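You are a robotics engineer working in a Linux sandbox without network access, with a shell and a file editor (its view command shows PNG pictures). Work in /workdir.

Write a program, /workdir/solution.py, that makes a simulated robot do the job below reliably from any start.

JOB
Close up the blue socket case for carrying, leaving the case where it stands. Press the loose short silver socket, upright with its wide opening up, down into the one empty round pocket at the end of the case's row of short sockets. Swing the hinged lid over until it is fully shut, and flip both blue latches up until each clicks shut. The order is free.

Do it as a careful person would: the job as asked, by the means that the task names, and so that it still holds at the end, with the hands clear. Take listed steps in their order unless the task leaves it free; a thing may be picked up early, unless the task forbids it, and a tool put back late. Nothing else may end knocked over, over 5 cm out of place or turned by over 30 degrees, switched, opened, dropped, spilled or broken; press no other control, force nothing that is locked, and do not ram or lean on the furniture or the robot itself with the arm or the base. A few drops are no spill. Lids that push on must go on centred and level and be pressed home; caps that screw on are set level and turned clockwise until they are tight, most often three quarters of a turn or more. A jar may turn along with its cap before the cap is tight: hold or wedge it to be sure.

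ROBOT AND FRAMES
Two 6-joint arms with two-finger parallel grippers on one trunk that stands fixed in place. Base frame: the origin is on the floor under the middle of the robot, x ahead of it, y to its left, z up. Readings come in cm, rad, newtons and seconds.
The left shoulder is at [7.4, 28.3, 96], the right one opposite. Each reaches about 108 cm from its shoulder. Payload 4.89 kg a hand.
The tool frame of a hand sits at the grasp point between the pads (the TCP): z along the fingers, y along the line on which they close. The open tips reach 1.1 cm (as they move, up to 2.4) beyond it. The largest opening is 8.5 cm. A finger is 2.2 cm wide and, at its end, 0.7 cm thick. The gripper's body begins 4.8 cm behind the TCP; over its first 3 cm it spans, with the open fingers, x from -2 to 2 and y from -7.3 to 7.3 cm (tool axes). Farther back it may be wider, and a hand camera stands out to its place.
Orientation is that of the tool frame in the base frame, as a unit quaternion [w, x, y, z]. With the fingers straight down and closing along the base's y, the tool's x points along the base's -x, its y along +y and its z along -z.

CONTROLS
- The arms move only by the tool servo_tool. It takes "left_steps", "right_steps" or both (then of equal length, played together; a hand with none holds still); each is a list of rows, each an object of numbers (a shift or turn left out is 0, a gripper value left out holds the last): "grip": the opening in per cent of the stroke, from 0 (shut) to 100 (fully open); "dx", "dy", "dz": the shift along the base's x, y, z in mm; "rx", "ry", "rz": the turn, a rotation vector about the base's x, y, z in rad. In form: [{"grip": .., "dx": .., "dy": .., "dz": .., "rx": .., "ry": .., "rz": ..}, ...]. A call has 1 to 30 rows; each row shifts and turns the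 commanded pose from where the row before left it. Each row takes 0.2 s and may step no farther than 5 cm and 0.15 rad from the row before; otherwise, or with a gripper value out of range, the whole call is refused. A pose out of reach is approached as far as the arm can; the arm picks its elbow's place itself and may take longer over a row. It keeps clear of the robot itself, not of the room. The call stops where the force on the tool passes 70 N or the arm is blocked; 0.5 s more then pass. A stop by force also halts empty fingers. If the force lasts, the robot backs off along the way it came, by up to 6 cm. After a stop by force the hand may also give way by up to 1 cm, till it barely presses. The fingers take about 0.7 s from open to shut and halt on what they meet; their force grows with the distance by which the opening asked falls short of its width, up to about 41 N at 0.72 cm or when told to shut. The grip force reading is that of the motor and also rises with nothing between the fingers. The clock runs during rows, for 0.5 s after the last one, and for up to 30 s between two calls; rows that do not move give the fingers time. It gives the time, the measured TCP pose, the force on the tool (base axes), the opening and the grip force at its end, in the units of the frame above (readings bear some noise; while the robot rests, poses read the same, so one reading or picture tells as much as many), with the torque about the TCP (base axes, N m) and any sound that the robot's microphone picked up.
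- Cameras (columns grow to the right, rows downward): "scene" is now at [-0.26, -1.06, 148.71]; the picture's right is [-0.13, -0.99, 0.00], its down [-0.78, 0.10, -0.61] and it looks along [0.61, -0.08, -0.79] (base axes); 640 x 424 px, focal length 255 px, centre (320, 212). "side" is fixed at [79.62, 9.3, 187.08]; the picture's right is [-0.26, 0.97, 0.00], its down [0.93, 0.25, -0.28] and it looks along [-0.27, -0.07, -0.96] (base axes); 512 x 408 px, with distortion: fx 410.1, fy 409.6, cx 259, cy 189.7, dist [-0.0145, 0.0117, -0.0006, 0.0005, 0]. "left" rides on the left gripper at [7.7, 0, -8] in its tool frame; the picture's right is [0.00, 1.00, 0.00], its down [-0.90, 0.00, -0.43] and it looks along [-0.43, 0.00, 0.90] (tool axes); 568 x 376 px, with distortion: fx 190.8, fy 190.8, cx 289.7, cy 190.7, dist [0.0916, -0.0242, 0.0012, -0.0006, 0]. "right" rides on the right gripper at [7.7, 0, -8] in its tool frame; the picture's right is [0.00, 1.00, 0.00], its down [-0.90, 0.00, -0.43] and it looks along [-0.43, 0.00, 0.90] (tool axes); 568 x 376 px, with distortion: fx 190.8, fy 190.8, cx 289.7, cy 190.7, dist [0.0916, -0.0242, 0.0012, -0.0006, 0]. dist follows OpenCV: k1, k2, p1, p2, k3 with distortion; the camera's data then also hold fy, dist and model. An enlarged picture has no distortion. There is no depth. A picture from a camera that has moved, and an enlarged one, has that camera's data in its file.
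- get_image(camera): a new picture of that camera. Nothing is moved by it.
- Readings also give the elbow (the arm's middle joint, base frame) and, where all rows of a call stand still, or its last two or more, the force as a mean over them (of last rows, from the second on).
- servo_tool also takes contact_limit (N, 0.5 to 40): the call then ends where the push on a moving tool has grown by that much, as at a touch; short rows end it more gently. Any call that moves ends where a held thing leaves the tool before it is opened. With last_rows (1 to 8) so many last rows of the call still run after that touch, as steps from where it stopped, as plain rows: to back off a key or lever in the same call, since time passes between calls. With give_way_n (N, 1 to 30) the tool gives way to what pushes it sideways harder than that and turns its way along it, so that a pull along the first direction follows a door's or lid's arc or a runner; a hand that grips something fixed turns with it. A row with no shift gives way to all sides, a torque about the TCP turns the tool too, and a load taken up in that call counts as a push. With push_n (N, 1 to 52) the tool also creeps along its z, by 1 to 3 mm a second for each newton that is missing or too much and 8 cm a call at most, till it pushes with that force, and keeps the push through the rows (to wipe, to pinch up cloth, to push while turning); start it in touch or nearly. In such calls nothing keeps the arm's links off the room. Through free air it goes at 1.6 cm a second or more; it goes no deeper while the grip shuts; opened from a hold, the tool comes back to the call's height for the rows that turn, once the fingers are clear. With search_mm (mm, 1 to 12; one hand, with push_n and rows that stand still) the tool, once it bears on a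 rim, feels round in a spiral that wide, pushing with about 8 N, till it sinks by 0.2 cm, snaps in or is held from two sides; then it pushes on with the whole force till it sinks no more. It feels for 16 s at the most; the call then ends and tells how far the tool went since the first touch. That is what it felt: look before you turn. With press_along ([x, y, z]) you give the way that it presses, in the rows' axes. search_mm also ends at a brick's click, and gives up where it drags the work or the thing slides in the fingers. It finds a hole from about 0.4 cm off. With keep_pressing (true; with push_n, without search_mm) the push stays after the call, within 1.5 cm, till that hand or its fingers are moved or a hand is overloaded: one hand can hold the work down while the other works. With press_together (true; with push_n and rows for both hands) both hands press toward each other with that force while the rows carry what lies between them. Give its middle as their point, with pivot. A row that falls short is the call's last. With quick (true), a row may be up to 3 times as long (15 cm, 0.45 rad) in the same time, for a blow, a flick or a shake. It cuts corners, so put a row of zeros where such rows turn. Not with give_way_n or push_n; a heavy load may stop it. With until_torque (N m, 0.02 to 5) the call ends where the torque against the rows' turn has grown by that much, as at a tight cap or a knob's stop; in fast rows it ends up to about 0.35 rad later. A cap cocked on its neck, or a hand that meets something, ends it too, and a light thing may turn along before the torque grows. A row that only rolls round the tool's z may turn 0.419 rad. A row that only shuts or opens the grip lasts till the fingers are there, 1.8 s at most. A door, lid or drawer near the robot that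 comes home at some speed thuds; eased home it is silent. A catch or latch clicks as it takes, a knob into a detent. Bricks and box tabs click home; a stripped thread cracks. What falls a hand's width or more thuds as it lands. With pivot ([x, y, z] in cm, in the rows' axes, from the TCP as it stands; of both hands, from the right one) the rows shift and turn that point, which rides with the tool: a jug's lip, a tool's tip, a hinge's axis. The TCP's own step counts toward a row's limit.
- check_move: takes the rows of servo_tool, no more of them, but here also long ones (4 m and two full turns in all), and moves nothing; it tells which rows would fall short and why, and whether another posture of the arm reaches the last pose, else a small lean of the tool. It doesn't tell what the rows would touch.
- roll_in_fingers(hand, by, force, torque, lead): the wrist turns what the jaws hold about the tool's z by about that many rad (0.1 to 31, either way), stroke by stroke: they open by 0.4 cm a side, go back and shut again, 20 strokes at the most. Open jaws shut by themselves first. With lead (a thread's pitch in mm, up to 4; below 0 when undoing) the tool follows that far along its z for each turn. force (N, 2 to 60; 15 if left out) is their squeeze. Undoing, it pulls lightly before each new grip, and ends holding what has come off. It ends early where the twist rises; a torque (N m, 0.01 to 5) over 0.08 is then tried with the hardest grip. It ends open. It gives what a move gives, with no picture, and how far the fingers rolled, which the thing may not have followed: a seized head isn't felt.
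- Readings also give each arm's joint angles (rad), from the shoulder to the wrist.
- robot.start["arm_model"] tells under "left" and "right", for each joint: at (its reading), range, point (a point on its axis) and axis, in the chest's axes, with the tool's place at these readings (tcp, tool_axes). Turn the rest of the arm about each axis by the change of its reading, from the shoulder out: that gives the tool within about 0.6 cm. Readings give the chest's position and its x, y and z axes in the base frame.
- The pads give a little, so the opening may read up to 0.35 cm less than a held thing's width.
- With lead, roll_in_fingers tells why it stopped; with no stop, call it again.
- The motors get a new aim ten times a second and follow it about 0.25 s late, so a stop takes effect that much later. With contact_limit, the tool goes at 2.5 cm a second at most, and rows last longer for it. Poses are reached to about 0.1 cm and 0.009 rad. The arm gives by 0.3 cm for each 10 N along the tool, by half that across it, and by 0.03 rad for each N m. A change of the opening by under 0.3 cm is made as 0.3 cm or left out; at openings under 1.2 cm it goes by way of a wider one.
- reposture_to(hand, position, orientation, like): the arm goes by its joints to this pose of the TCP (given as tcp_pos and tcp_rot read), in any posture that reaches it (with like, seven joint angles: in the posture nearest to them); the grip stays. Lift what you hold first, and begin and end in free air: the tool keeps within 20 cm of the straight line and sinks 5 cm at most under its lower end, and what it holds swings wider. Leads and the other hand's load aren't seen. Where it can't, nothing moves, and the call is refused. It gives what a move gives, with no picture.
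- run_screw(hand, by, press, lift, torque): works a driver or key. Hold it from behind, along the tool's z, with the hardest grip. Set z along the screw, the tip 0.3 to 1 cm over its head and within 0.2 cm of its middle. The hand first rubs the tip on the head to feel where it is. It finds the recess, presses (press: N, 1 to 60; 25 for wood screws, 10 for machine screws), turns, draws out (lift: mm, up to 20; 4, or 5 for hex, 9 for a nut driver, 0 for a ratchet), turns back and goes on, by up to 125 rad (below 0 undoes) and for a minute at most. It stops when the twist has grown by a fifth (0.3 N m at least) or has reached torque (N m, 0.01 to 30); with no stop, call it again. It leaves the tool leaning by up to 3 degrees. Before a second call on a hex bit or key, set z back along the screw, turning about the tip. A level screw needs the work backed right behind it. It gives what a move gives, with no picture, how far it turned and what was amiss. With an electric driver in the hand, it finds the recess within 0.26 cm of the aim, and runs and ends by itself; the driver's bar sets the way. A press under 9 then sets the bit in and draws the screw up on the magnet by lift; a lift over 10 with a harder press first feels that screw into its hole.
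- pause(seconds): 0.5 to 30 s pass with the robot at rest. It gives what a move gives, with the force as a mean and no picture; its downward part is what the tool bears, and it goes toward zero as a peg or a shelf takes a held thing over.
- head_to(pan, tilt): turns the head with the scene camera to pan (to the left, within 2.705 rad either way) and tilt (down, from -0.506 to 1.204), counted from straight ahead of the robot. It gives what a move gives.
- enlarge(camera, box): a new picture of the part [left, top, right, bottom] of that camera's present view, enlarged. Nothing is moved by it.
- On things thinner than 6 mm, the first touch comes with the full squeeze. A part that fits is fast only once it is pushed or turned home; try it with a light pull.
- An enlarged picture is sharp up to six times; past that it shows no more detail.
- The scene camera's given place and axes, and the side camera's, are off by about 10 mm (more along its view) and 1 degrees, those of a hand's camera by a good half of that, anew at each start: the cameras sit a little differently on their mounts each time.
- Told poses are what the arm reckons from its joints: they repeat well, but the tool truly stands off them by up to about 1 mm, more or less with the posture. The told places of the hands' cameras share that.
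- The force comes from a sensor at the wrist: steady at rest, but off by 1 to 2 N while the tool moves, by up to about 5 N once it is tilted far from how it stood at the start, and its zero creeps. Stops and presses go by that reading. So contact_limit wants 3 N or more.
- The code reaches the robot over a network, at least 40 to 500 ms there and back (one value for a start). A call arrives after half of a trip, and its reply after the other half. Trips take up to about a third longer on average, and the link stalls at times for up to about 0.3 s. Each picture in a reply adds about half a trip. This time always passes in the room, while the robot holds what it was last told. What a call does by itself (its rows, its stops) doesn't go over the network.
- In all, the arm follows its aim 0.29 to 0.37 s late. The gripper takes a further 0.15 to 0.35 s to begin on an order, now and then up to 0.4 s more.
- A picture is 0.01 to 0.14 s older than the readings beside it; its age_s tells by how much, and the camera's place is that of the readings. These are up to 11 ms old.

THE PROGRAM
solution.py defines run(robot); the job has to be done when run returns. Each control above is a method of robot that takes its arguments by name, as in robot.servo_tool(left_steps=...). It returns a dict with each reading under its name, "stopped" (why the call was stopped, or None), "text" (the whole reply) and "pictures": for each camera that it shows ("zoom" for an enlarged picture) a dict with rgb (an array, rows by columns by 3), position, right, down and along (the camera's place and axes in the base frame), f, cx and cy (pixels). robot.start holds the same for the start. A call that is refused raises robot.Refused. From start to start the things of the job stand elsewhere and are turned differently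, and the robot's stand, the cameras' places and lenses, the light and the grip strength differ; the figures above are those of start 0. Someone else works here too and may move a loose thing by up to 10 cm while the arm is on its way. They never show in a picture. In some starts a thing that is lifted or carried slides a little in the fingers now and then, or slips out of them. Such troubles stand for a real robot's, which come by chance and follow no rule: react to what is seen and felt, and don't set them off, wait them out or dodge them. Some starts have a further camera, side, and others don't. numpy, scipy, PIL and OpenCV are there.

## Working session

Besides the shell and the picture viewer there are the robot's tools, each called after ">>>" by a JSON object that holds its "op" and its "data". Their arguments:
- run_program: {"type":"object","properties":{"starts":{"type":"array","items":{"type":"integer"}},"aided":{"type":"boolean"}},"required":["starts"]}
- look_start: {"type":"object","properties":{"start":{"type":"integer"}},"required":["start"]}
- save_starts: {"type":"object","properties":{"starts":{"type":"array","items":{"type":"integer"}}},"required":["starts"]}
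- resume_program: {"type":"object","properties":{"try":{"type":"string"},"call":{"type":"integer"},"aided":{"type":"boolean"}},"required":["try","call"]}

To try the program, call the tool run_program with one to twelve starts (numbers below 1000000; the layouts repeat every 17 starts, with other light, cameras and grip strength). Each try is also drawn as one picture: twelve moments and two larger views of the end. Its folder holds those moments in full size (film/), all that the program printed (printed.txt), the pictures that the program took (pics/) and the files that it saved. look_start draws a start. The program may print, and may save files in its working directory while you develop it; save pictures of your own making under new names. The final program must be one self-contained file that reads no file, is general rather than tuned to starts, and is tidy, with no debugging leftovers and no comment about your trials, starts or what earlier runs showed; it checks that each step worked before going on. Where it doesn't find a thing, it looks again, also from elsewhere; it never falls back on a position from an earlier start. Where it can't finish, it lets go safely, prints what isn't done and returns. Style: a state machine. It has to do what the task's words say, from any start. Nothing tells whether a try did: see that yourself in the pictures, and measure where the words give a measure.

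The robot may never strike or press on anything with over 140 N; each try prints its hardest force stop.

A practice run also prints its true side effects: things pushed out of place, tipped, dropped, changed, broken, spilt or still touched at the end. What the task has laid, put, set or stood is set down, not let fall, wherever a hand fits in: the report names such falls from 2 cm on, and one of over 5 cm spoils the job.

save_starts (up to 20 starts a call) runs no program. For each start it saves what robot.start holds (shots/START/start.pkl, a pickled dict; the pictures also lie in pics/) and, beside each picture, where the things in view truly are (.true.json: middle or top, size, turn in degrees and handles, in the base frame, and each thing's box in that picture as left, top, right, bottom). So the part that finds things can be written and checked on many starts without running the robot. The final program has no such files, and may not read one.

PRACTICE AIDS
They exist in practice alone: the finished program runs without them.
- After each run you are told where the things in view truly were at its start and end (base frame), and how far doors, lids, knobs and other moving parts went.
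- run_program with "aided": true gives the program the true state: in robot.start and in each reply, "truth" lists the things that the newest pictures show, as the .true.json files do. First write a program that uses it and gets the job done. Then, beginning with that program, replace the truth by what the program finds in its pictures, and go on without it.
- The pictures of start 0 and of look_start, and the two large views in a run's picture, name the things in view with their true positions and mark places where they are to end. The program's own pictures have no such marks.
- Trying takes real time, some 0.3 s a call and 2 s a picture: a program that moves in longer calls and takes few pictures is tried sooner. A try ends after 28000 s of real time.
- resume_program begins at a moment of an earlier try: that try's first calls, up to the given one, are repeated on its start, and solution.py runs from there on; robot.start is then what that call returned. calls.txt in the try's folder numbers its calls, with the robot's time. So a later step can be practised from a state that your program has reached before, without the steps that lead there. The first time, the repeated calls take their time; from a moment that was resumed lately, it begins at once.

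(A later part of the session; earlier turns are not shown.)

>>> {"op": "run_program", "data": {"starts": [4,1,2,3], "aided": true}}

```text
start 4: the program ran to its end; ended at 140 s after 72 calls; force stops 0; side effects: none; picture: runs/019_start4/film.png
truly, at the start (base frame, cm): 19 mm socket middle [83.7, -17.1, 79.3], turned -103.0 degrees; 19 mm socket pocket top [80.6, 2.4, 78.6], turned -47.0 degrees; socket case lid middle [91.3, 13.2, 84.0], turned to 147.7 degrees (shut 0.0, open 181.0); left case latch middle [63.4, 22.0, 79.4], turned to 80.8 degrees (shut 0.0, open 85.0); right case latch middle [63.5, 4.0, 79.4], turned to 80.8 degrees (shut 0.0, open 85.0)
truly, at the end (base frame, cm): 19 mm socket middle [80.7, 2.4, 79.9], turned -107.0 degrees; 19 mm socket pocket top [80.7, 2.4, 78.6], turned -47.0 degrees; socket case lid middle [74.2, 13.0, 82.6], turned to -0.0 degrees (shut 0.0, open 181.0); left case latch middle [65.1, 22.1, 81.1], turned to 0.0 degrees (shut 0.0, open 85.0); right case latch middle [65.3, 4.1, 81.1], turned to 0.0 degrees (shut 0.0, open 85.0)
truly, parts that move: socket case lid turns from 0 (shut) to 181 (open) degrees: 147.7 at the start, -0 to 147.7 on the way, -0 at the end; left case latch turns from 0 (shut) to 85 (open) degrees: 80.8 at the start, 0 to 81 on the way, 0 at the end; right case latch turns from 0 (shut) to 85 (open) degrees: 80.8 at the start, 0 to 80.9 on the way, 0 at the end; fourth gear turns from 0 (shut) to 360 (open) degrees: 0.5 at the start, 0.5 to 0.5 on the way, 0.5 at the end
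The socket is seated and the case is latched.

start 1: the program ran to its end; ended at 135 s after 72 calls; force stops 0; side effects: none; picture: runs/019_start1/film.png
truly, at the start (base frame, cm): 19 mm socket middle [93.7, -13.6, 79.3], turned 174.0 degrees; 19 mm socket pocket top [80.6, 2.4, 78.6], turned -47.0 degrees; socket case lid middle [91.3, 13.2, 84.0], turned to 147.7 degrees (shut 0.0, open 181.0); left case latch middle [63.4, 22.0, 79.4], turned to 80.8 degrees (shut 0.0, open 85.0); right case latch middle [63.5, 4.0, 79.4], turned to 80.8 degrees (shut 0.0, open 85.0)
truly, at the end (base frame, cm): 19 mm socket middle [80.7, 2.5, 79.9], turned 177.0 degrees; 19 mm socket pocket top [80.6, 2.5, 78.6], turned -47.0 degrees; socket case lid middle [74.2, 13.1, 82.6], turned to -0.0 degrees (shut 0.0, open 181.0); left case latch middle [65.1, 22.1, 81.1], turned to 0.0 degrees (shut 0.0, open 85.0); right case latch middle [65.3, 4.1, 81.1], turned to 0.0 degrees (shut 0.0, open 85.0)
truly, parts that move: socket case lid turns from 0 (shut) to 181 (open) degrees: 147.7 at the start, -0 to 147.7 on the way, -0 at the end; left case latch turns from 0 (shut) to 85 (open) degrees: 80.8 at the start, 0 to 81 on the way, 0 at the end; right case latch turns from 0 (shut) to 85 (open) degrees: 80.8 at the start, 0 to 80.9 on the way, 0 at the end; fourth gear turns from 0 (shut) to 360 (open) degrees: 0.5 at the start, 0.5 to 0.5 on the way, 0.5 at the end
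The socket is seated and the case is latched.

start 2: the program ran to its end; ended at 143 s after 71 calls; force stops 0; side effects: none; picture: runs/019_start2/film.png
truly, at the start (base frame, cm): 19 mm socket middle [86.1, -18.3, 79.3], turned -153.0 degrees; 19 mm socket pocket top [75.6, 2.4, 78.6], turned -47.0 degrees; socket case lid middle [86.3, 13.2, 84.0], turned to 147.7 degrees (shut 0.0, open 181.0); left case latch middle [58.4, 22.0, 79.4], turned to 80.8 degrees (shut 0.0, open 85.0); right case latch middle [58.5, 4.0, 79.4], turned to 80.8 degrees (shut 0.0, open 85.0)
truly, at the end (base frame, cm): 19 mm socket middle [75.7, 2.5, 79.9], turned -158.0 degrees; 19 mm socket pocket top [75.6, 2.4, 78.6], turned -47.0 degrees; socket case lid middle [69.2, 13.0, 82.6], turned to -0.0 degrees (shut 0.0, open 181.0); left case latch middle [60.1, 22.1, 81.1], turned to 0.0 degrees (shut 0.0, open 85.0); right case latch middle [60.3, 4.1, 81.1], turned to 0.0 degrees (shut 0.0, open 85.0)
truly, parts that move: socket case lid turns from 0 (shut) to 181 (open) degrees: 147.7 at the start, -0 to 147.7 on the way, -0 at the end; left case latch turns from 0 (shut) to 85 (open) degrees: 80.8 at the start, 0 to 81 on the way, 0 at the end; right case latch turns from 0 (shut) to 85 (open) degrees: 80.8 at the start, 0 to 80.9 on the way, 0 at the end; fourth gear turns from 0 (shut) to 360 (open) degrees: 0.5 at the start, 0.5 to 0.5 on the way, 0.5 at the end
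The socket is seated and the case is latched.

start 3: the program ran to its end; ended at 154 s after 72 calls; force stops 0; side effects: none; picture: runs/019_start3/film.png
truly, at the start (base frame, cm): 19 mm socket middle [75.0, -21.4, 79.3], turned -3.0 degrees; 19 mm socket pocket top [70.6, 2.4, 78.6], turned -47.0 degrees; socket case lid middle [81.3, 13.2, 84.0], turned to 147.7 degrees (shut 0.0, open 181.0); left case latch middle [53.4, 22.0, 79.4], turned to 80.8 degrees (shut 0.0, open 85.0); right case latch middle [53.5, 4.0, 79.4], turned to 80.8 degrees (shut 0.0, open 85.0)
truly, at the end (base frame, cm): 19 mm socket middle [70.7, 2.4, 79.9], turned -6.0 degrees; 19 mm socket pocket top [70.6, 2.4, 78.6], turned -47.0 degrees; socket case lid middle [64.2, 13.0, 82.6], turned to -0.0 degrees (shut 0.0, open 181.0); left case latch middle [55.1, 22.1, 81.1], turned to 0.0 degrees (shut 0.0, open 85.0); right case latch middle [55.3, 4.1, 81.1], turned to 0.0 degrees (shut 0.0, open 85.0)
truly, parts that move: socket case lid turns from 0 (shut) to 181 (open) degrees: 147.7 at the start, -0 to 147.7 on the way, -0 at the end; left case latch turns from 0 (shut) to 85 (open) degrees: 80.8 at the start, 0 to 81 on the way, 0 at the end; right case latch turns from 0 (shut) to 85 (open) degrees: 80.8 at the start, 0 to 80.9 on the way, 0 at the end; fourth gear turns from 0 (shut) to 360 (open) degrees: 0.5 at the start, 0.5 to 0.5 on the way, 0.5 at the end
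The socket is seated and the case is latched.
```

```bash
cd /workdir && for s in 4 1 2 3; do echo == $s; grep -E "##|heard|left the tool" runs/019_start$s/log.txt | tr '\n' ' ' | cut -c1-700; echo; done; cut -c1-220 runs/019_start4/log.txt
```

```text
== 4
## find_case ## find_socket ## pick_socket ## place_socket ## press_socket ## shut_lid ## inspect ## close_latches     >> heard: click     >> heard: click ## inspect 

== 1
## find_case ## find_socket ## pick_socket ## place_socket ## press_socket ## shut_lid ## inspect ## close_latches     >> heard: click     >> heard: click ## inspect 

== 2
## find_case ## find_socket ## pick_socket ## place_socket ## press_socket ## shut_lid ## inspect ## close_latches     >> heard: click     >> heard: click ## inspect 

== 3
## find_case ## find_socket ## pick_socket ## place_socket ## press_socket ## shut_lid     >> heard: thud ## inspect ## close_latches     >> heard: click     >> heard: click ## inspect 

## find_case
1 park l t2 [40.03, 42.07, 117.97] F [-1.0, 0.1, -0.1] op 8.51 0.0 
2 park r t4 [40.01, -41.95, 118.06] F [-0.4, 0.4, -0.5] op 8.51 0.0 
4 find_case PIC [([83.7, -17.1, 79.3], 0), 80.8, 80.8, 147.7]
   = match_case (P([71.4 12.6 82. ] yaw 0.0 up [0. 0.]), 0.671) 0.2s
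5 view_case r t10 [70.75, 12.24, 103.2] F [-0.1, 0.0, -0.5] op 8.51 0.1 
6 view_case PIC [([83.7, -17.1, 79.3], 0), 80.8, 80.8, ([74.2, 13.1, 79.3], 0), 147.7]
   = match_case (P([74.65 13.6  78.  ] yaw 0.0 up [0. 0.]), 0.739) 0.3s
   = fit_tray (P([74.78 13.49 78.13] yaw 0.9 up [-0.02 -0.  ]), 0.989) 0.0s
   = fit_mount ([-0.    -0.    -0.     0.013  0.002  0.002], P([74.37 13.49 77.95] yaw 0.9 up [0. 0.]), 0.022) 0.0s
7 view_case r t12 [66.04, 10.43, 96.73] F [0.6, -0.5, 0.4] op 8.51 0.1 
8 view_case PIC [([83.7, -17.1, 79.3], 0), 80.8, 80.8, ([74.2, 13.1, 79.3], 0), 147.7]
   = match_case (P([74.37 13.74 77.95] yaw 0.9 up [0. 0.]), 0.721) 0.2s
   = fit_tray (P([74.39 13.53 78.03] yaw 0.8 up [-0.  0.]), 0.994) 0.0s
   = fit_mount ([-0.008 -0.052 -0.175  0.013  0.001  0.004], P([74.21 13.47 78.04] yaw 0.8 up [0. 0.]), 0.019) 0.0s
9 view_case r t16 [64.69, 16.4, 96.1] F [0.6, -0.9, 0.2] op 8.51 0.0 
10 view_case PIC [([83.7, -17.1, 79.3], 0), 80.8, 80.8, ([74.2, 13.1, 79.3], 0), 147.7]
   = match_case (P([73.96 13.22 78.04] yaw 0.8 up [0. 0.]), 0.652) 0.3s
   = fit_tray (P([74.11 13.18 77.94] yaw 0.7 up [0. 0.]), 0.996) 0.0s
   = fit_mount ([-0.215 -0.004 -0.202  0.012 -0.001  0.005], P([74.31 13.23 78.12] yaw 0.6 up [0. 0.]), 0.021) 0.0s
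11 view_case r t20 [75.64, 2.46, 96.25] F [0.3, 0.2, 0.1] op 8.51 0.1 
12 view_case PIC [([83.7, -17.1, 79.3], 0), 80.8, 80.8, ([74.2, 13.1, 79.3], 0), 147.7]
   = match_case (P([74.31 13.23 78.12] yaw 0.6 up [0. 0.]), 0.751) 0.2s
   = fit_tray (P([74.35 13.2  78.1 ] yaw 0.8 up [-0.  0.]), 1.000) 0.0s
   = fit_mount ([-0.223 -0.048 -0.158  0.011 -0.     0.006], P([74.34 13.23 78.07] yaw 0.7 up [0. 0.]), 0.024) 0.0s
## find_socket
13 find_socket r t23 [86.89, -20.33, 102.37] F [0.6, 0.1, -0.3] op 8.51 0.0 
14 find_socket PIC [([83.7, -17.1, 79.3], 0), 80.8, 80.8, 147.7]
   = match_sockets ((P([ 83.82 -17.19  80.67] yaw 50.0 up [0. 0.]), 0.849)) 0.2s
## pick_socket
15 pick_socket r t25 [83.54, -17.39, 87.92] F [-0.3, -0.2, 0.9] op 5.25 0.0 
16 see_socket PIC [([83.7, -17.1, 79.3], 0), 80.8, 80.8, ([74.2, 13.1, 79.3], 0), 147.7]
   = match_sockets ((P([ 83.58 -17.13  80.67] yaw 50.0 up [0. 0.]), 0.737)) 0.0s
   = fit_socket (P([ 83.66 -17.11  80.67] yaw 48.0 up [0. 0.]), 0.940) 0.0s
17 pick_socket r t26 [83.43, -17.18, 84.47] F [-0.3, 0.4, -0.2] op 5.25 0.0 
18 pick_socket r t29 [83.6, -17.21, 81.85] F [-0.2, 0.0, 0.4] op 5.25 0.0 
19 see_socket PIC [([83.7, -17.1, 79.3], 0), 80.8, 80.8, ([74.2, 13.1, 79.3], 0), 147.7]
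   = match_sockets ((P([ 83.54 -17.17  80.67] yaw 50.0 up [0. 0.]), 0.618)) 0.0s
   = fit_socket (P([ 83.51 -17.2   80.67] yaw 46.2 up [0. 0.]), 0.833) 0.0s
20 pick_socket r t30 [83.45, -17.27, 81.89] F [0.4, 0.2, -0.3] op 5.25 0.1 
21 grip r t32 [83.44, -17.27, 81.92] F [0.4, 0.4, 0.1] op 2.62 35.2 
22 see_socket PIC [([83.7, -17.1, 79.3], 0), 80.8, 80.8, ([74.2, 13.1, 79.3], 0), 147.7]
   = match_sockets ((P([ 83.51 -17.2   80.67] yaw 50.0 up [0. 0.]), 0.739)) 0.0s
   = fit_socket (P([ 83.54 -17.16  80.67] yaw 47.4 up [0. 0.]), 0.845) 0.0s
## place_socket
23 place_socket r t36 [80.49, 2.55, 85.05] F [-0.5, -0.7, -0.3] op 2.62 36.1 
24 place_socket PIC [([80.7, 2.8, 82.5], 0), 80.8, 80.8, ([74.2, 13.1, 79.3], 0), 147.7]
   = fit_pocket (P([74.33 13.03 77.86] yaw 0.7 up [0. 0.]), 0.901) 0.0s
   = match_sockets ((P([80.67  2.75 83.8 ] yaw 47.4 up [0. 0.]), 0.696)) 0.0s
   = fit_socket (P([80.73  2.78 83.68] yaw 47.9 up [-0.   -0.01]), 0.940) 0.0s
   = fit_socket (P([80.74  2.79 83.66] yaw 47.8 up [-0.   -0.01]), 0.952) 0.0s
25 place_socket r t38 [80.4, 2.18, 84.86] F [-0.6, 0.4, -0.3] op 2.62 36.7 
26 place_socket r t39 [80.4, 2.2, 83.73] F [-0.5, -0.1, -0.2] op 2.62 35.8 
27 grip r t40 [80.4, 2.21, 83.75] F [-0.5, -0.1, 0.4] op 3.65 0.1 
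## press_socket
28 press_socket r t42 [80.57, 2.66, 86.12] F [0.0, 0.3, -0.6] op 3.65 0.0 
29 grip r t43 [80.56, 2.66, 86.11] F [-0.3, 0.4, -0.7] op 1.25 0.0 
30 press_socket r t47 [80.54, 2.57, 83.73] F [0.0, 0.1, 1.7] op 1.25 0.0 stopped in row 13 (right hand): the force on the tool changed by as much as was asked; the
31 press_socket r t48 [80.61, 2.56, 88.58] F [-0.1, 0.3, -1.0] op 1.25 0.0 
32 grip r t50 [80.61, 2.56, 88.6] F [-0.3, 0.2, -0.7] op 5.25 0.0 
33 see_socket PIC [([80.7, 2.4, 79.9], 0), 80.8, 80.8, ([74.2, 13.1, 79.3], 0), 147.7]
   = match_sockets ((P([80.53  2.35 81.27] yaw 50.0 up [0. 0.]), 0.864)) 0.0s
   = fit_socket (P([80.57  2.35 81.27] yaw 43.3 up [0. 0.]), 0.964) 0.0s
## shut_lid
34 view_case r t53 [74.52, 7.86, 98.74] F [0.2, 0.0, -0.1] op 5.25 0.0 
35 view_case PIC [([80.7, 2.4, 79.9], 0), 80.8, 80.8, ([74.2, 13.1, 79.3], 0), 147.7]
   = match_case (P([74.09 13.23 78.11] yaw 0.7 up [0. 0.]), 0.602) 0.1s
   = fit_tray (P([74.29 13.19 78.11] yaw 0.6 up [0. 0.]), 0.946) 0.0s
   = gauge_lid (2.576, 0.978) 0.0s
36 shut_lid r t57 [94.14, -3.27, 86.25] F [-0.2, 0.1, 0.7] op 5.57 0.2 
37 shut_lid r t60 [94.14, 1.73, 86.17] F [0.1, -0.3, 0.4] op 5.57 0.0 
38 shut_lid r t63 [86.41, 0.94, 92.58] F [1.5, -0.6, 0.1] op 5.57 0.8 
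39 grip r t65 [86.43, 0.93, 92.58] F [1.3, -0.5, 0.8] op 3.68 0.7 
40 shut_lid r t68 [79.68, 0.25, 92.92] F [0.5, -0.3, -0.1] op 3.68 0.4 
41 grip r t69 [79.68, 0.27, 92.93] F [-0.1, 0.2, -0.1] op 7.01 0.5 
42 shut_lid r t74 [71.29, 1.96, 85.39] F [0.3, -1.0, -1.8] op 7.01 0.7 
43 shut_lid r t75 [70.6, 1.93, 85.18] F [1.9, -1.6, -2.2] op 7.04 1.4 
44 shut_lid r t81 [70.55, 0.96, 84.07] F [0.5, 0.1, -0.1] op 7.01 0.1 
45 shut_lid r t83 [70.68, -6.7, 88.68] F [0.3, 0.2, -0.6] op 7.01 0.1 
## inspect
46 view_case r t89 [72.63, 12.81, 103.03] F [0.4, -1.0, -0.3] op 7.01 0.1 
47 view_case PIC [([80.7, 2.4, 79.9], 0), 80.9, 80.9, ([74.2, 13.2, 79.3], 0), -0.0]
   = match_case (P([74.04 13.43 78.11] yaw 0.6 up [0. 0.]), 0.754) 0.1s
   = fit_shut_case (P([74.42 13.31 78.11] yaw 0.8 up [0. 0.]), 1.000) 0.0s
## close_latches
48 close_latches r t92 [75.74, 9.58, 88.49] F [0.2, -0.4, 0.0] op 0.0 28.7 
49 close_latches r t95 [75.77, 9.6, 86.28] F [0.0, -0.8, 1.4] op 0.0 26.2 stopped in row 12 (right hand): the force on the tool changed by as much as was asked; the
50 close_latches r t96 [75.76, 9.6, 86.26] F [-1.2, -1.4, 12.2] op 0.0 26.2 
51 flip_latch l t100 [56.35, 3.95, 77.86] F [-0.7, 0.8, 3.7] op 0.0 29.1 
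52 flip_latch l t105 [61.71, 4.01, 82.16] F [-0.5, 0.6, 2.8] op 0.0 25.7 
53 flip_latch l t106 [61.94, 4.11, 82.17] F [-0.6, 1.7, 3.5] op 0.0 26.6 
54 flip_latch l t107 [62.13, 4.01, 82.17] F [-1.1, 1.1, 4.1] op 0.0 28.9 
55 flip_latch l t108 [62.35, 4.02, 82.18] F [-0.8, 1.5, 3.4] op 0.0 29.0 
    >> heard: click
56 flip_latch l t109 [58.41, 4.0, 82.14] F [-0.1, 0.8, 3.5] op 0.0 28.7 
57 flip_latch l t111 [56.11, 22.03, 77.88] F [-0.3, 1.5, 4.4] op 0.0 28.7 
58 flip_latch l t116 [61.51, 22.03, 82.14] F [-1.2, 2.0, 3.2] op 0.0 25.8 
59 flip_latch l t117 [61.8, 21.98, 82.19] F [-1.0, 1.8, 4.0] op 0.0 26.1 
60 flip_latch l t118 [61.92, 22.07, 82.15] F [-1.3, 2.1, 3.7] op 0.0 25.8 
61 flip_latch l t119 [62.17, 22.04, 82.22] F [-1.9, 2.1, 4.2] op 0.0 29.0 
    >> heard: click
62 flip_latch l t120 [58.21, 21.98, 82.16] F [-1.3, 2.1, 3.4] op 0.0 29.1 
63 park l t124 [40.04, 42.1, 117.9] F [-0.5, 0.9, -0.8] op 0.0 29.4 
64 close_latches r t125 [75.76, 9.6, 90.63] F [0.3, -0.1, -0.6] op 0.0 29.1 
65 grip r t127 [75.75, 9.62, 90.58] F [0.1, -0.1, -0.3] op 8.51 0.1 
## inspect
66 view_case r t130 [72.64, 12.79, 103.11] F [0.3, -0.5, -0.2] op 8.51 0.1 
67 view_case PIC [([80.7, 2.4, 79.9], 0), 0.0, 0.0, ([74.2, 13.2, 79.3], 0), -0.0]
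   = match_case (P([73.79 13.43 78.11] yaw 0.6 up [0. 0.]), 0.809) 0.1s
   = fit_shut_case (P([74.36 13.28 78.11] yaw 0.7 up [0. 0.]), 1.000) 0.0s
   = gauge_latch 0.052 0.0s
   = gauge_latch -0.014 0.0s
68 park l t132 [40.0, 42.02, 118.08] F [-0.9, 0.4, -1.0] op 0.0 28.9 
69 park r t136 [39.92, -41.84, 118.08] F [0.0, 0.0, -0.2] op 8.51 0.0 
```

>>> {"op": "run_program", "data": {"starts": [5,6,7,8,9,10,11,12,13,14,15,0], "aided": true}}

```text
start 5: the program ran to its end; ended at 169 s after 71 calls; force stops 0; side effects: none; picture: runs/020_start5/film.png
truly, at the start (base frame, cm): 19 mm socket middle [80.9, -20.5, 79.3], turned -25.0 degrees; 19 mm socket pocket top [75.6, -2.6, 78.6], turned -47.0 degrees; socket case lid middle [86.3, 8.2, 84.0], turned to 147.7 degrees (shut 0.0, open 181.0); left case latch middle [58.4, 17.0, 79.4], turned to 80.8 degrees (shut 0.0, open 85.0); right case latch middle [58.5, -1.0, 79.4], turned to 80.8 degrees (shut 0.0, open 85.0)
truly, at the end (base frame, cm): 19 mm socket middle [75.7, -2.5, 79.9], turned -22.0 degrees; 19 mm socket pocket top [75.6, -2.5, 78.6], turned -47.0 degrees; socket case lid middle [69.2, 8.1, 82.6], turned to -0.0 degrees (shut 0.0, open 181.0); left case latch middle [60.1, 17.1, 81.1], turned to 0.0 degrees (shut 0.0, open 85.0); right case latch middle [60.3, -0.9, 81.1], turned to 0.0 degrees (shut 0.0, open 85.0)
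truly, parts that move: socket case lid turns from 0 (shut) to 181 (open) degrees: 147.7 at the start, -0 to 147.7 on the way, -0 at the end; left case latch turns from 0 (shut) to 85 (open) degrees: 80.8 at the start, 0 to 81 on the way, 0 at the end; right case latch turns from 0 (shut) to 85 (open) degrees: 80.8 at the start, 0 to 81 on the way, 0 at the end; fourth gear turns from 0 (shut) to 360 (open) degrees: 0.5 at the start, 0.5 to 0.5 on the way, 0.5 at the end
The socket is seated and the case is latched.

start 6: the program ran to its end; ended at 126 s after 72 calls; force stops 0; side effects: none; picture: runs/020_start6/film.png
truly, at the start (base frame, cm): 19 mm socket middle [75.0, -16.8, 79.3], turned -142.0 degrees; 19 mm socket pocket top [75.6, -2.6, 78.6], turned -47.0 degrees; socket case lid middle [86.3, 8.2, 84.0], turned to 147.7 degrees (shut 0.0, open 181.0); left case latch middle [58.4, 17.0, 79.4], turned to 80.8 degrees (shut 0.0, open 85.0); right case latch middle [58.5, -1.0, 79.4], turned to 80.8 degrees (shut 0.0, open 85.0)
truly, at the end (base frame, cm): 19 mm socket middle [75.8, -2.6, 79.9], turned -138.0 degrees; 19 mm socket pocket top [75.7, -2.6, 78.6], turned -47.0 degrees; socket case lid middle [69.2, 8.0, 82.6], turned to -0.0 degrees (shut 0.0, open 181.0); left case latch middle [60.1, 17.1, 81.1], turned to 0.0 degrees (shut 0.0, open 85.0); right case latch middle [60.3, -0.9, 81.1], turned to 0.0 degrees (shut 0.0, open 85.0)
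truly, parts that move: socket case lid turns from 0 (shut) to 181 (open) degrees: 147.7 at the start, -0 to 147.7 on the way, -0 at the end; left case latch turns from 0 (shut) to 85 (open) degrees: 80.8 at the start, 0 to 81 on the way, 0 at the end; right case latch turns from 0 (shut) to 85 (open) degrees: 80.8 at the start, 0 to 80.9 on the way, 0 at the end; fourth gear turns from 0 (shut) to 360 (open) degrees: 0.5 at the start, 0.5 to 0.5 on the way, 0.5 at the end
The socket is seated and the case is latched.

start 7: the program ran to its end; ended at 136 s after 71 calls; force stops 0; side effects: none; picture: runs/020_start7/film.png
truly, at the start (base frame, cm): 19 mm socket middle [77.4, -11.2, 79.3], turned -171.0 degrees; 19 mm socket pocket top [75.6, 2.4, 78.6], turned -47.0 degrees; socket case lid middle [86.3, 13.2, 84.0], turned to 147.7 degrees (shut 0.0, open 181.0); left case latch middle [58.4, 22.0, 79.4], turned to 80.8 degrees (shut 0.0, open 85.0); right case latch middle [58.5, 4.0, 79.4], turned to 80.8 degrees (shut 0.0, open 85.0)
truly, at the end (base frame, cm): 19 mm socket middle [75.7, 2.5, 79.9], turned -163.0 degrees; 19 mm socket pocket top [75.6, 2.4, 78.6], turned -47.0 degrees; socket case lid middle [69.2, 13.0, 82.6], turned to -0.0 degrees (shut 0.0, open 181.0); left case latch middle [60.1, 22.1, 81.1], turned to 0.0 degrees (shut 0.0, open 85.0); right case latch middle [60.3, 4.1, 81.1], turned to 0.0 degrees (shut 0.0, open 85.0)
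truly, parts that move: socket case lid turns from 0 (shut) to 181 (open) degrees: 147.7 at the start, -0 to 147.7 on the way, -0 at the end; left case latch turns from 0 (shut) to 85 (open) degrees: 80.8 at the start, 0 to 81 on the way, 0 at the end; right case latch turns from 0 (shut) to 85 (open) degrees: 80.8 at the start, 0 to 80.9 on the way, 0 at the end; fourth gear turns from 0 (shut) to 360 (open) degrees: 0.5 at the start, 0.5 to 0.5 on the way, 0.5 at the end
The socket is seated and the case is latched.

start 8: the program ran to its end; ended at 147 s after 72 calls; force stops 0; side effects: none; picture: runs/020_start8/film.png
truly, at the start (base frame, cm): 19 mm socket middle [75.4, -29.7, 79.3], turned -172.0 degrees; 19 mm socket pocket top [75.6, 7.4, 78.6], turned -47.0 degrees; socket case lid middle [86.3, 18.2, 84.0], turned to 147.7 degrees (shut 0.0, open 181.0); left case latch middle [58.4, 27.0, 79.4], turned to 80.8 degrees (shut 0.0, open 85.0); right case latch middle [58.5, 9.0, 79.4], turned to 80.8 degrees (shut 0.0, open 85.0)
truly, at the end (base frame, cm): 19 mm socket middle [75.7, 7.5, 79.9], turned -167.0 degrees; 19 mm socket pocket top [75.7, 7.4, 78.6], turned -47.0 degrees; socket case lid middle [69.2, 18.0, 82.6], turned to -0.0 degrees (shut 0.0, open 181.0); left case latch middle [60.1, 27.1, 81.1], turned to 0.0 degrees (shut 0.0, open 85.0); right case latch middle [60.3, 9.1, 81.1], turned to 0.0 degrees (shut 0.0, open 85.0)
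truly, parts that move: socket case lid turns from 0 (shut) to 181 (open) degrees: 147.7 at the start, -0 to 147.7 on the way, -0 at the end; left case latch turns from 0 (shut) to 85 (open) degrees: 80.8 at the start, 0 to 81 on the way, 0 at the end; right case latch turns from 0 (shut) to 85 (open) degrees: 80.8 at the start, 0 to 80.9 on the way, 0 at the end; fourth gear turns from 0 (shut) to 360 (open) degrees: 0.5 at the start, 0.5 to 0.5 on the way, 0.5 at the end; synchro sleeve slides from -5 (shut) to 5 (open) mm: 0.1 at the start, 0.1 to 0.1 on the way, 0.1 at the end; third gear turns from 0 (shut) to 360 (open) degrees: 0.3 at the start, 0.3 to 0.3 on the way, 0.3 at the end
The socket is seated and the case is latched.

start 9: the program ran to its end; ended at 142 s after 77 calls; force stops 0; side effects: none; picture: runs/020_start9/film.png
truly, at the start (base frame, cm): 19 mm socket middle [72.7, -33.3, 79.3], turned -167.0 degrees; 19 mm socket pocket top [70.6, -2.6, 78.6], turned -47.0 degrees; socket case lid middle [81.3, 8.2, 84.0], turned to 147.7 degrees (shut 0.0, open 181.0); left case latch middle [53.4, 17.0, 79.4], turned to 80.8 degrees (shut 0.0, open 85.0); right case latch middle [53.5, -1.0, 79.4], turned to 80.8 degrees (shut 0.0, open 85.0)
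truly, at the end (base frame, cm): 19 mm socket middle [70.6, -2.6, 79.9], turned -162.0 degrees; 19 mm socket pocket top [70.6, -2.6, 78.6], turned -47.0 degrees; socket case lid middle [64.2, 8.0, 82.6], turned to -0.0 degrees (shut 0.0, open 181.0); left case latch middle [55.1, 17.1, 81.1], turned to 0.0 degrees (shut 0.0, open 85.0); right case latch middle [55.3, -0.9, 81.1], turned to 0.0 degrees (shut 0.0, open 85.0)
truly, parts that move: socket case lid turns from 0 (shut) to 181 (open) degrees: 147.7 at the start, -0 to 147.7 on the way, -0 at the end; left case latch turns from 0 (shut) to 85 (open) degrees: 80.8 at the start, 0 to 81 on the way, 0 at the end; right case latch turns from 0 (shut) to 85 (open) degrees: 80.8 at the start, 0 to 80.9 on the way, 0 at the end; fourth gear turns from 0 (shut) to 360 (open) degrees: 0.5 at the start, 0.5 to 0.5 on the way, 0.5 at the end; synchro sleeve slides from -5 (shut) to 5 (open) mm: 0.1 at the start, 0.1 to 0.1 on the way, 0.1 at the end
The socket is seated and the case is latched.

start 10: the program ran to its end; ended at 137 s after 71 calls; force stops 0; side effects: none; picture: runs/020_start10/film.png
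truly, at the start (base frame, cm): 19 mm socket middle [93.0, -34.0, 79.3], turned -83.0 degrees; 19 mm socket pocket top [75.6, -2.6, 78.6], turned -47.0 degrees; socket case lid middle [86.3, 8.2, 84.0], turned to 147.7 degrees (shut 0.0, open 181.0); left case latch middle [58.4, 17.0, 79.4], turned to 80.8 degrees (shut 0.0, open 85.0); right case latch middle [58.5, -1.0, 79.4], turned to 80.8 degrees (shut 0.0, open 85.0); 8 mm deep socket middle [70.4, 19.2, 79.6], turned -89.0 degrees; universal joint middle [70.4, -2.9, 79.6], turned -89.0 degrees; 9 mm deep socket middle [70.4, 14.3, 79.6], turned -90.0 degrees; 15 mm deep socket middle [70.5, -0.5, 79.8], turned -89.0 degrees; 10 mm deep socket middle [70.4, 11.7, 79.6], turned -90.0 degrees
truly, at the end (base frame, cm): 19 mm socket middle [75.7, -2.5, 79.9], turned -83.0 degrees; 19 mm socket pocket top [75.6, -2.6, 78.6], turned -47.0 degrees; socket case lid middle [69.2, 8.0, 82.6], turned to -0.0 degrees (shut 0.0, open 181.0); left case latch middle [60.1, 17.1, 81.1], turned to 0.0 degrees (shut 0.0, open 85.0); right case latch middle [60.3, -0.9, 81.1], turned to 0.0 degrees (shut 0.0, open 85.0)
truly, parts that move: socket case lid turns from 0 (shut) to 181 (open) degrees: 147.7 at the start, -0 to 147.7 on the way, -0 at the end; left case latch turns from 0 (shut) to 85 (open) degrees: 80.8 at the start, 0 to 81 on the way, 0 at the end; right case latch turns from 0 (shut) to 85 (open) degrees: 80.8 at the start, 0 to 80.9 on the way, 0 at the end; fourth gear turns from 0 (shut) to 360 (open) degrees: 0.5 at the start, 0.5 to 0.5 on the way, 0.5 at the end; synchro sleeve slides from -5 (shut) to 5 (open) mm: 0.1 at the start, 0.1 to 0.1 on the way, 0.1 at the end
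The socket is seated and the case is latched.

start 11: the program ran to its end; ended at 108 s after 80 calls; force stops 0; side effects: none; picture: runs/020_start11/film.png
truly, at the start (base frame, cm): 19 mm socket middle [78.4, -9.8, 79.3], turned 109.0 degrees; 19 mm socket pocket top [70.6, 2.4, 78.6], turned -47.0 degrees; socket case lid middle [81.3, 13.2, 84.0], turned to 147.7 degrees (shut 0.0, open 181.0); left case latch middle [53.4, 22.0, 79.4], turned to 80.8 degrees (shut 0.0, open 85.0); right case latch middle [53.5, 4.0, 79.4], turned to 80.8 degrees (shut 0.0, open 85.0)
truly, at the end (base frame, cm): 19 mm socket middle [71.0, -1.7, 79.4], turned 156.0 degrees; 19 mm socket pocket top [70.6, 2.4, 78.6], turned -47.0 degrees; socket case lid middle [81.3, 13.2, 84.0], turned to 147.7 degrees (shut 0.0, open 181.0); left case latch middle [53.4, 22.0, 79.4], turned to 80.8 degrees (shut 0.0, open 85.0); right case latch middle [53.5, 4.0, 79.4], turned to 80.8 degrees (shut 0.0, open 85.0)
truly, parts that move: socket case lid turns from 0 (shut) to 181 (open) degrees: 147.7 at the start, 147.7 to 147.7 on the way, 147.7 at the end; left case latch turns from 0 (shut) to 85 (open) degrees: 80.8 at the start, 80.8 to 80.8 on the way, 80.8 at the end; right case latch turns from 0 (shut) to 85 (open) degrees: 80.8 at the start, 80.8 to 80.8 on the way, 80.8 at the end; fourth gear turns from 0 (shut) to 360 (open) degrees: 0.5 at the start, -3.7 to 0.5 on the way, -3.7 at the end; synchro sleeve slides from -5 (shut) to 5 (open) mm: 0.1 at the start, 0 to 0.1 on the way, 0 at the end; third gear turns from 0 (shut) to 360 (open) degrees: 0.3 at the start, -1.6 to 0.3 on the way, -1.6 at the end; front dowel pin slides from 0 (shut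) to 7 (open) mm: 0 at the start, 0 to 0 on the way, 0 at the end
Not done: seating the socket, shutting the lid, closing the right latch, closing the left latch.

start 12: the program ran to its end; ended at 138 s after 72 calls; force stops 0; side effects: none; picture: runs/020_start12/film.png
truly, at the start (base frame, cm): 19 mm socket middle [76.8, -18.6, 79.3], turned -53.0 degrees; 19 mm socket pocket top [75.6, 2.4, 78.6], turned -47.0 degrees; socket case lid middle [86.3, 13.2, 84.0], turned to 147.7 degrees (shut 0.0, open 181.0); left case latch middle [58.4, 22.0, 79.4], turned to 80.8 degrees (shut 0.0, open 85.0); right case latch middle [58.5, 4.0, 79.4], turned to 80.8 degrees (shut 0.0, open 85.0); 8 mm deep socket middle [70.4, 24.2, 79.6], turned -89.0 degrees
truly, at the end (base frame, cm): 19 mm socket middle [75.7, 2.5, 79.9], turned -52.0 degrees; 19 mm socket pocket top [75.6, 2.4, 78.6], turned -47.0 degrees; socket case lid middle [69.2, 13.0, 82.6], turned to -0.0 degrees (shut 0.0, open 181.0); left case latch middle [60.1, 22.1, 81.1], turned to 0.0 degrees (shut 0.0, open 85.0); right case latch middle [60.3, 4.1, 81.1], turned to 0.0 degrees (shut 0.0, open 85.0)
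truly, parts that move: socket case lid turns from 0 (shut) to 181 (open) degrees: 147.7 at the start, -0 to 147.7 on the way, -0 at the end; left case latch turns from 0 (shut) to 85 (open) degrees: 80.8 at the start, 0 to 81 on the way, 0 at the end; right case latch turns from 0 (shut) to 85 (open) degrees: 80.8 at the start, 0 to 80.9 on the way, 0 at the end; fourth gear turns from 0 (shut) to 360 (open) degrees: 0.5 at the start, 0.5 to 0.5 on the way, 0.5 at the end
The socket is seated and the case is latched.

start 13: the program ran to its end; ended at 91 s after 62 calls; force stops 0; side effects: none; picture: runs/020_start13/film.png
truly, at the start (base frame, cm): 19 mm socket middle [95.7, -17.4, 79.3], turned 143.0 degrees; 19 mm socket pocket top [75.6, 7.4, 78.6], turned -47.0 degrees; socket case lid middle [86.3, 18.2, 84.0], turned to 147.7 degrees (shut 0.0, open 181.0); left case latch middle [58.4, 27.0, 79.4], turned to 80.8 degrees (shut 0.0, open 85.0); right case latch middle [58.5, 9.0, 79.4], turned to 80.8 degrees (shut 0.0, open 85.0); 8 mm deep socket middle [70.4, 29.3, 79.6], turned -89.0 degrees
truly, at the end (base frame, cm): 19 mm socket middle [90.0, -11.2, 79.4], turned -172.0 degrees; 19 mm socket pocket top [75.6, 7.4, 78.6], turned -47.0 degrees; socket case lid middle [86.3, 18.2, 84.0], turned to 147.7 degrees (shut 0.0, open 181.0); left case latch middle [58.4, 27.0, 79.4], turned to 80.8 degrees (shut 0.0, open 85.0); right case latch middle [58.5, 9.0, 79.4], turned to 80.8 degrees (shut 0.0, open 85.0)
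truly, parts that move: socket case lid turns from 0 (shut) to 181 (open) degrees: 147.7 at the start, 147.7 to 147.7 on the way, 147.7 at the end; left case latch turns from 0 (shut) to 85 (open) degrees: 80.8 at the start, 80.8 to 80.8 on the way, 80.8 at the end; right case latch turns from 0 (shut) to 85 (open) degrees: 80.8 at the start, 80.8 to 80.8 on the way, 80.8 at the end; fourth gear turns from 0 (shut) to 360 (open) degrees: 0.5 at the start, -59.1 to 0.5 on the way, -59.1 at the end; synchro sleeve slides from -5 (shut) to 5 (open) mm: 0.1 at the start, 0 to 0.1 on the way, 0 at the end; third gear turns from 0 (shut) to 360 (open) degrees: 0.3 at the start, -0.7 to 0.3 on the way, -0.5 at the end; front dowel pin slides from 0 (shut) to 7 (open) mm: 0 at the start, 0 to 0 on the way, 0 at the end
Not done: seating the socket, shutting the lid, closing the right latch, closing the left latch.

start 14: the program ran to its end; ended at 143 s after 72 calls; force stops 0; side effects: none; picture: runs/020_start14/film.png
truly, at the start (base frame, cm): 19 mm socket middle [87.6, -20.8, 79.3], turned -5.0 degrees; 19 mm socket pocket top [70.6, 2.4, 78.6], turned -47.0 degrees; socket case lid middle [81.3, 13.2, 84.0], turned to 147.7 degrees (shut 0.0, open 181.0); left case latch middle [53.4, 22.0, 79.4], turned to 80.8 degrees (shut 0.0, open 85.0); right case latch middle [53.5, 4.0, 79.4], turned to 80.8 degrees (shut 0.0, open 85.0)
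truly, at the end (base frame, cm): 19 mm socket middle [70.7, 2.5, 79.9], turned -8.0 degrees; 19 mm socket pocket top [70.6, 2.5, 78.6], turned -47.0 degrees; socket case lid middle [64.2, 13.1, 82.6], turned to -0.0 degrees (shut 0.0, open 181.0); left case latch middle [55.1, 22.1, 81.1], turned to 0.0 degrees (shut 0.0, open 85.0); right case latch middle [55.3, 4.1, 81.1], turned to 0.0 degrees (shut 0.0, open 85.0)
truly, parts that move: socket case lid turns from 0 (shut) to 181 (open) degrees: 147.7 at the start, -0 to 147.7 on the way, -0 at the end; left case latch turns from 0 (shut) to 85 (open) degrees: 80.8 at the start, 0 to 81 on the way, 0 at the end; right case latch turns from 0 (shut) to 85 (open) degrees: 80.8 at the start, 0 to 80.9 on the way, 0 at the end; fourth gear turns from 0 (shut) to 360 (open) degrees: 0.5 at the start, 0.5 to 0.5 on the way, 0.5 at the end; synchro sleeve slides from -5 (shut) to 5 (open) mm: 0.1 at the start, 0.1 to 0.1 on the way, 0.1 at the end; third gear turns from 0 (shut) to 360 (open) degrees: 0.3 at the start, 0.3 to 0.3 on the way, 0.3 at the end
The socket is seated and the case is latched.

start 15: the program ran to its end; ended at 150 s after 72 calls; force stops 0; side effects: none; picture: runs/020_start15/film.png
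truly, at the start (base frame, cm): 19 mm socket middle [70.5, -29.0, 79.3], turned -112.0 degrees; 19 mm socket pocket top [70.6, 2.4, 78.6], turned -47.0 degrees; socket case lid middle [81.3, 13.2, 84.0], turned to 147.7 degrees (shut 0.0, open 181.0); left case latch middle [53.4, 22.0, 79.4], turned to 80.8 degrees (shut 0.0, open 85.0); right case latch middle [53.5, 4.0, 79.4], turned to 80.8 degrees (shut 0.0, open 85.0)
truly, at the end (base frame, cm): 19 mm socket middle [70.5, 2.4, 79.9], turned -106.0 degrees; 19 mm socket pocket top [70.6, 2.4, 78.6], turned -47.0 degrees; socket case lid middle [64.2, 13.1, 82.6], turned to -0.0 degrees (shut 0.0, open 181.0); left case latch middle [55.1, 22.1, 81.1], turned to 0.0 degrees (shut 0.0, open 85.0); right case latch middle [55.3, 4.1, 81.1], turned to 0.0 degrees (shut 0.0, open 85.0)
truly, parts that move: socket case lid turns from 0 (shut) to 181 (open) degrees: 147.7 at the start, -0 to 147.7 on the way, -0 at the end; left case latch turns from 0 (shut) to 85 (open) degrees: 80.8 at the start, 0 to 81 on the way, 0 at the end; right case latch turns from 0 (shut) to 85 (open) degrees: 80.8 at the start, 0 to 80.9 on the way, 0 at the end; fourth gear turns from 0 (shut) to 360 (open) degrees: 0.5 at the start, 0.5 to 0.5 on the way, 0.5 at the end; synchro sleeve slides from -5 (shut) to 5 (open) mm: 0.1 at the start, 0.1 to 0.1 on the way, 0.1 at the end
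The socket is seated and the case is latched.

start 0: the program ran to its end; ended at 135 s after 72 calls; force stops 0; side effects: none; picture: runs/020_start0/film.png
truly, at the start (base frame, cm): 19 mm socket middle [73.7, -32.2, 79.3], turned -90.0 degrees; 19 mm socket pocket top [70.6, 2.4, 78.6], turned -47.0 degrees; socket case lid middle [81.3, 13.2, 84.0], turned to 147.7 degrees (shut 0.0, open 181.0); left case latch middle [53.4, 22.0, 79.4], turned to 80.8 degrees (shut 0.0, open 85.0); right case latch middle [53.5, 4.0, 79.4], turned to 80.8 degrees (shut 0.0, open 85.0)
truly, at the end (base frame, cm): 19 mm socket middle [70.7, 2.4, 79.9], turned -91.0 degrees; 19 mm socket pocket top [70.7, 2.4, 78.6], turned -47.0 degrees; socket case lid middle [64.2, 13.0, 82.6], turned to -0.0 degrees (shut 0.0, open 181.0); left case latch middle [55.1, 22.1, 81.1], turned to 0.0 degrees (shut 0.0, open 85.0); right case latch middle [55.3, 4.1, 81.1], turned to 0.0 degrees (shut 0.0, open 85.0)
truly, parts that move: socket case lid turns from 0 (shut) to 181 (open) degrees: 147.7 at the start, -0 to 147.7 on the way, -0 at the end; left case latch turns from 0 (shut) to 85 (open) degrees: 80.8 at the start, 0 to 81 on the way, 0 at the end; right case latch turns from 0 (shut) to 85 (open) degrees: 80.8 at the start, 0 to 80.9 on the way, 0 at the end; fourth gear turns from 0 (shut) to 360 (open) degrees: 0.5 at the start, 0.5 to 0.5 on the way, 0.5 at the end; synchro sleeve slides from -5 (shut) to 5 (open) mm: 0.1 at the start, 0.1 to 0.1 on the way, 0.1 at the end; third gear turns from 0 (shut) to 360 (open) degrees: 0.3 at the start, 0.3 to 0.3 on the way, 0.3 at the end
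The socket is seated and the case is latched.
```

```bash
cd /workdir && for s in 5 6 7 8 9 10 12 14 15 0; do echo -n "$s: "; grep -E "##|heard|left the tool" runs/020_start$s/log.txt | tr -d '#>' | tr -s ' \n' ' ' | cut -c1-300; echo; done; sed -n '/## find_socket/,$p' runs/020_start11/log.txt | cut -c1-200 | head -60
```

```text
5:  find_case find_socket pick_socket place_socket press_socket shut_lid heard: thud inspect close_latches heard: click heard: click inspect 

6:  find_case find_socket pick_socket place_socket press_socket shut_lid inspect close_latches heard: click heard: click inspect 

7:  find_case find_socket pick_socket place_socket press_socket shut_lid heard: thud inspect close_latches heard: click heard: click inspect 

8:  find_case find_socket pick_socket place_socket press_socket shut_lid heard: thud inspect close_latches heard: click heard: click inspect 

9:  find_case find_socket pick_socket pick_socket place_socket press_socket shut_lid inspect close_latches heard: click heard: click inspect 

10:  find_case find_socket pick_socket place_socket press_socket shut_lid inspect close_latches heard: click heard: click inspect 

12:  find_case find_socket pick_socket place_socket press_socket shut_lid inspect close_latches heard: click heard: click inspect 

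14:  find_case find_socket pick_socket place_socket press_socket shut_lid inspect close_latches heard: click heard: click inspect 

15:  find_case find_socket pick_socket place_socket press_socket shut_lid inspect close_latches heard: click heard: click inspect 

0:  find_case find_socket pick_socket place_socket press_socket shut_lid heard: thud inspect close_latches heard: click heard: click inspect 

## find_socket
13 find_socket r t23 [80.76, -19.38, 102.47] F [0.5, 0.2, 0.0] op 8.53 0.0 
14 find_socket PIC [([78.4, -9.8, 79.3], 0), 80.8, 80.8, 147.7]
   = match_sockets ((P([78.27 -9.94 80.62] yaw 20.0 up [0. 0.]), 0.836)) 0.2s
## pick_socket
15 pick_socket r t26 [78.21, -9.96, 87.87] F [0.3, 0.8, 0.4] op 5.24 0.0 
16 see_socket PIC [([78.4, -9.8, 79.3], 0), 80.8, 80.8, ([64.2, 13.2, 79.3], 0), 147.7]
   = match_sockets ((P([78.27 -9.82 80.62] yaw 20.0 up [0. 0.]), 0.693)) 0.0s
   = fit_socket (P([78.26 -9.82 80.62] yaw 19.3 up [0. 0.]), 0.893) 0.0s
17 pick_socket r t27 [78.27, -9.75, 84.44] F [-0.8, 0.3, 1.1] op 5.24 0.0 
18 pick_socket r t29 [78.34, -9.84, 81.78] F [0.9, 0.8, 0.9] op 5.21 0.1 
19 see_socket PIC [([78.4, -9.8, 79.3], 0), 80.8, 80.8, ([64.2, 13.2, 79.3], 0), 147.7]
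   = match_sockets ((P([78.08 -9.82 80.62] yaw 20.0 up [0. 0.]), 0.663)) 0.0s
   = fit_socket (P([78.17 -9.83 80.62] yaw 18.7 up [0. 0.]), 0.881) 0.0s
20 pick_socket r t30 [78.13, -9.85, 81.82] F [0.7, 0.2, 0.1] op 5.24 0.1 
21 grip r t32 [78.13, -9.85, 81.82] F [0.2, 0.7, 0.7] op 2.65 27.9 
22 see_socket PIC [([78.4, -9.8, 79.3], 0), 80.8, 80.8, ([64.2, 13.2, 79.3], 0), 147.7]
   = match_sockets ((P([78.11 -9.77 80.62] yaw 20.0 up [0. 0.]), 0.673)) 0.0s
   = fit_socket (P([78.15 -9.79 80.62] yaw 18.2 up [0. 0.]), 0.905) 0.0s
## place_socket
23 place_socket r t35 [70.48, -3.05, 84.98] F [0.5, 0.4, 0.2] op 0.0 22.8 stopped in row 12 (right hand): the held thing left the tool; the commanded pose is now th
## find_socket
24 find_socket r t37 [71.73, -2.38, 102.54] F [0.4, 0.3, 0.8] op 8.53 0.1 
25 find_socket PIC [([71.0, -1.7, 79.4], 80), 80.8, 80.8, 147.7]
   = match_sockets ((P([70.7   6.   80.62] yaw 0.0 up [0. 0.]), 0.880)) 0.2s
26 find_socket r t39 [80.78, -19.38, 102.5] F [0.8, 1.1, 0.5] op 8.53 0.0 
27 find_socket PIC [([71.0, -1.7, 79.4], 80), 80.8, 80.8, 147.7]
   = match_sockets ((P([71.67 -4.64 80.62] yaw 40.0 up [0. 0.]), 0.402)) 0.2s
28 find_socket r t42 [81.03, -38.56, 102.57] F [-0.3, 0.3, 0.3] op 8.53 0.0 
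29 find_socket PIC [([71.0, -1.7, 79.4], 80), 80.8, 80.8, 147.7]
   = match_sockets ((P([ 92.04 -62.04  80.62] yaw 20.0 up [0. 0.]), 0.371)) 0.2s
30 find_socket r t45 [86.59, -19.15, 100.0] F [-0.3, 0.2, 3.2] op 8.53 0.1 
31 find_socket PIC [([71.0, -1.7, 79.4], 80), 80.8, 80.8, 147.7]
   = match_sockets ((P([ 97.85 -32.19  80.62] yaw 10.0 up [0. 0.]), 0.444)) 0.2s
32 find_socket r t48 [65.71, -14.49, 102.51] F [0.2, 0.2, -0.5] op 8.53 0.2 
33 find_socket PIC [([71.0, -1.7, 79.4], 80), 80.8, 80.8, ([64.2, 13.2, 79.3], 0), 147.7]
   = match_sockets ((P([67.43  1.73 80.62] yaw 50.0 up [0. 0.]), 0.576)) 0.2s
34 find_socket r t51 [89.09, -37.03, 101.28] F [-1.0, -0.2, 2.6] op 8.53 0.0 
35 find_socket PIC [([71.0, -1.7, 79.4], 80), 80.8, 80.8, 147.7]
   = match_sockets ((P([103.43 -45.19  80.62] yaw 0.0 up [0. 0.]), 0.520)) 0.2s
## pick_socket
36 pick_socket r t53 [99.13, -44.99, 87.04] F [-0.2, 0.1, 1.7] op 5.24 0.0 
37 see_socket PIC [([71.0, -1.7, 79.4], 80), 80.8, 80.8, 147.7]
   = match_sockets ((P([101.99 -44.35  80.62] yaw 10.0 up [0. 0.]), 0.374)) 0.0s
   = fit_socket (P([101.98 -44.33  80.62] yaw 13.3 up [0. 0.]), 0.512) 0.1s
## find_socket
38 find_socket r t56 [93.23, -44.84, 99.98] F [-0.9, -0.5, 1.7] op 8.53 0.1 
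39 find_socket PIC [([71.0, -1.7, 79.4], 80), 80.8, 80.8, 147.7]
   = match_sockets ((P([103.73 -44.69  80.62] yaw 30.0 up [0. 0.]), 0.516)) 0.2s
## pick_socket
40 pick_socket r t58 [101.84, -41.61, 86.78] F [-4.2, -0.9, 5.5] op 5.29 1.4 
41 see_socket PIC [([71.0, -1.7, 79.4], 80), 80.8, 80.8, 147.7]
   = match_sockets ((P([103.17 -44.95  80.62] yaw 10.0 up [0. 0.]), 0.456)) 0.0s
   = fit_socket (P([103.18 -44.97  80.62] yaw -2.9 up [0. 0.]), 0.524) 0.0s
## find_socket
42 find_socket r t61 [96.74, -41.65, 99.97] F [-0.9, -0.6, 1.7] op 8.53 0.0 
43 find_socket PIC [([71.0, -1.7, 79.4], 80), 80.8, 80.8, 147.7]
   = match_sockets ((P([103.43 -45.19  80.62] yaw 30.0 up [0. 0.]), 0.522)) 0.2s
## pick_socket
44 pick_socket r t63 [96.29, -34.82, 87.71] F [-0.4, -1.1, 1.8] op 5.24 0.0 
```

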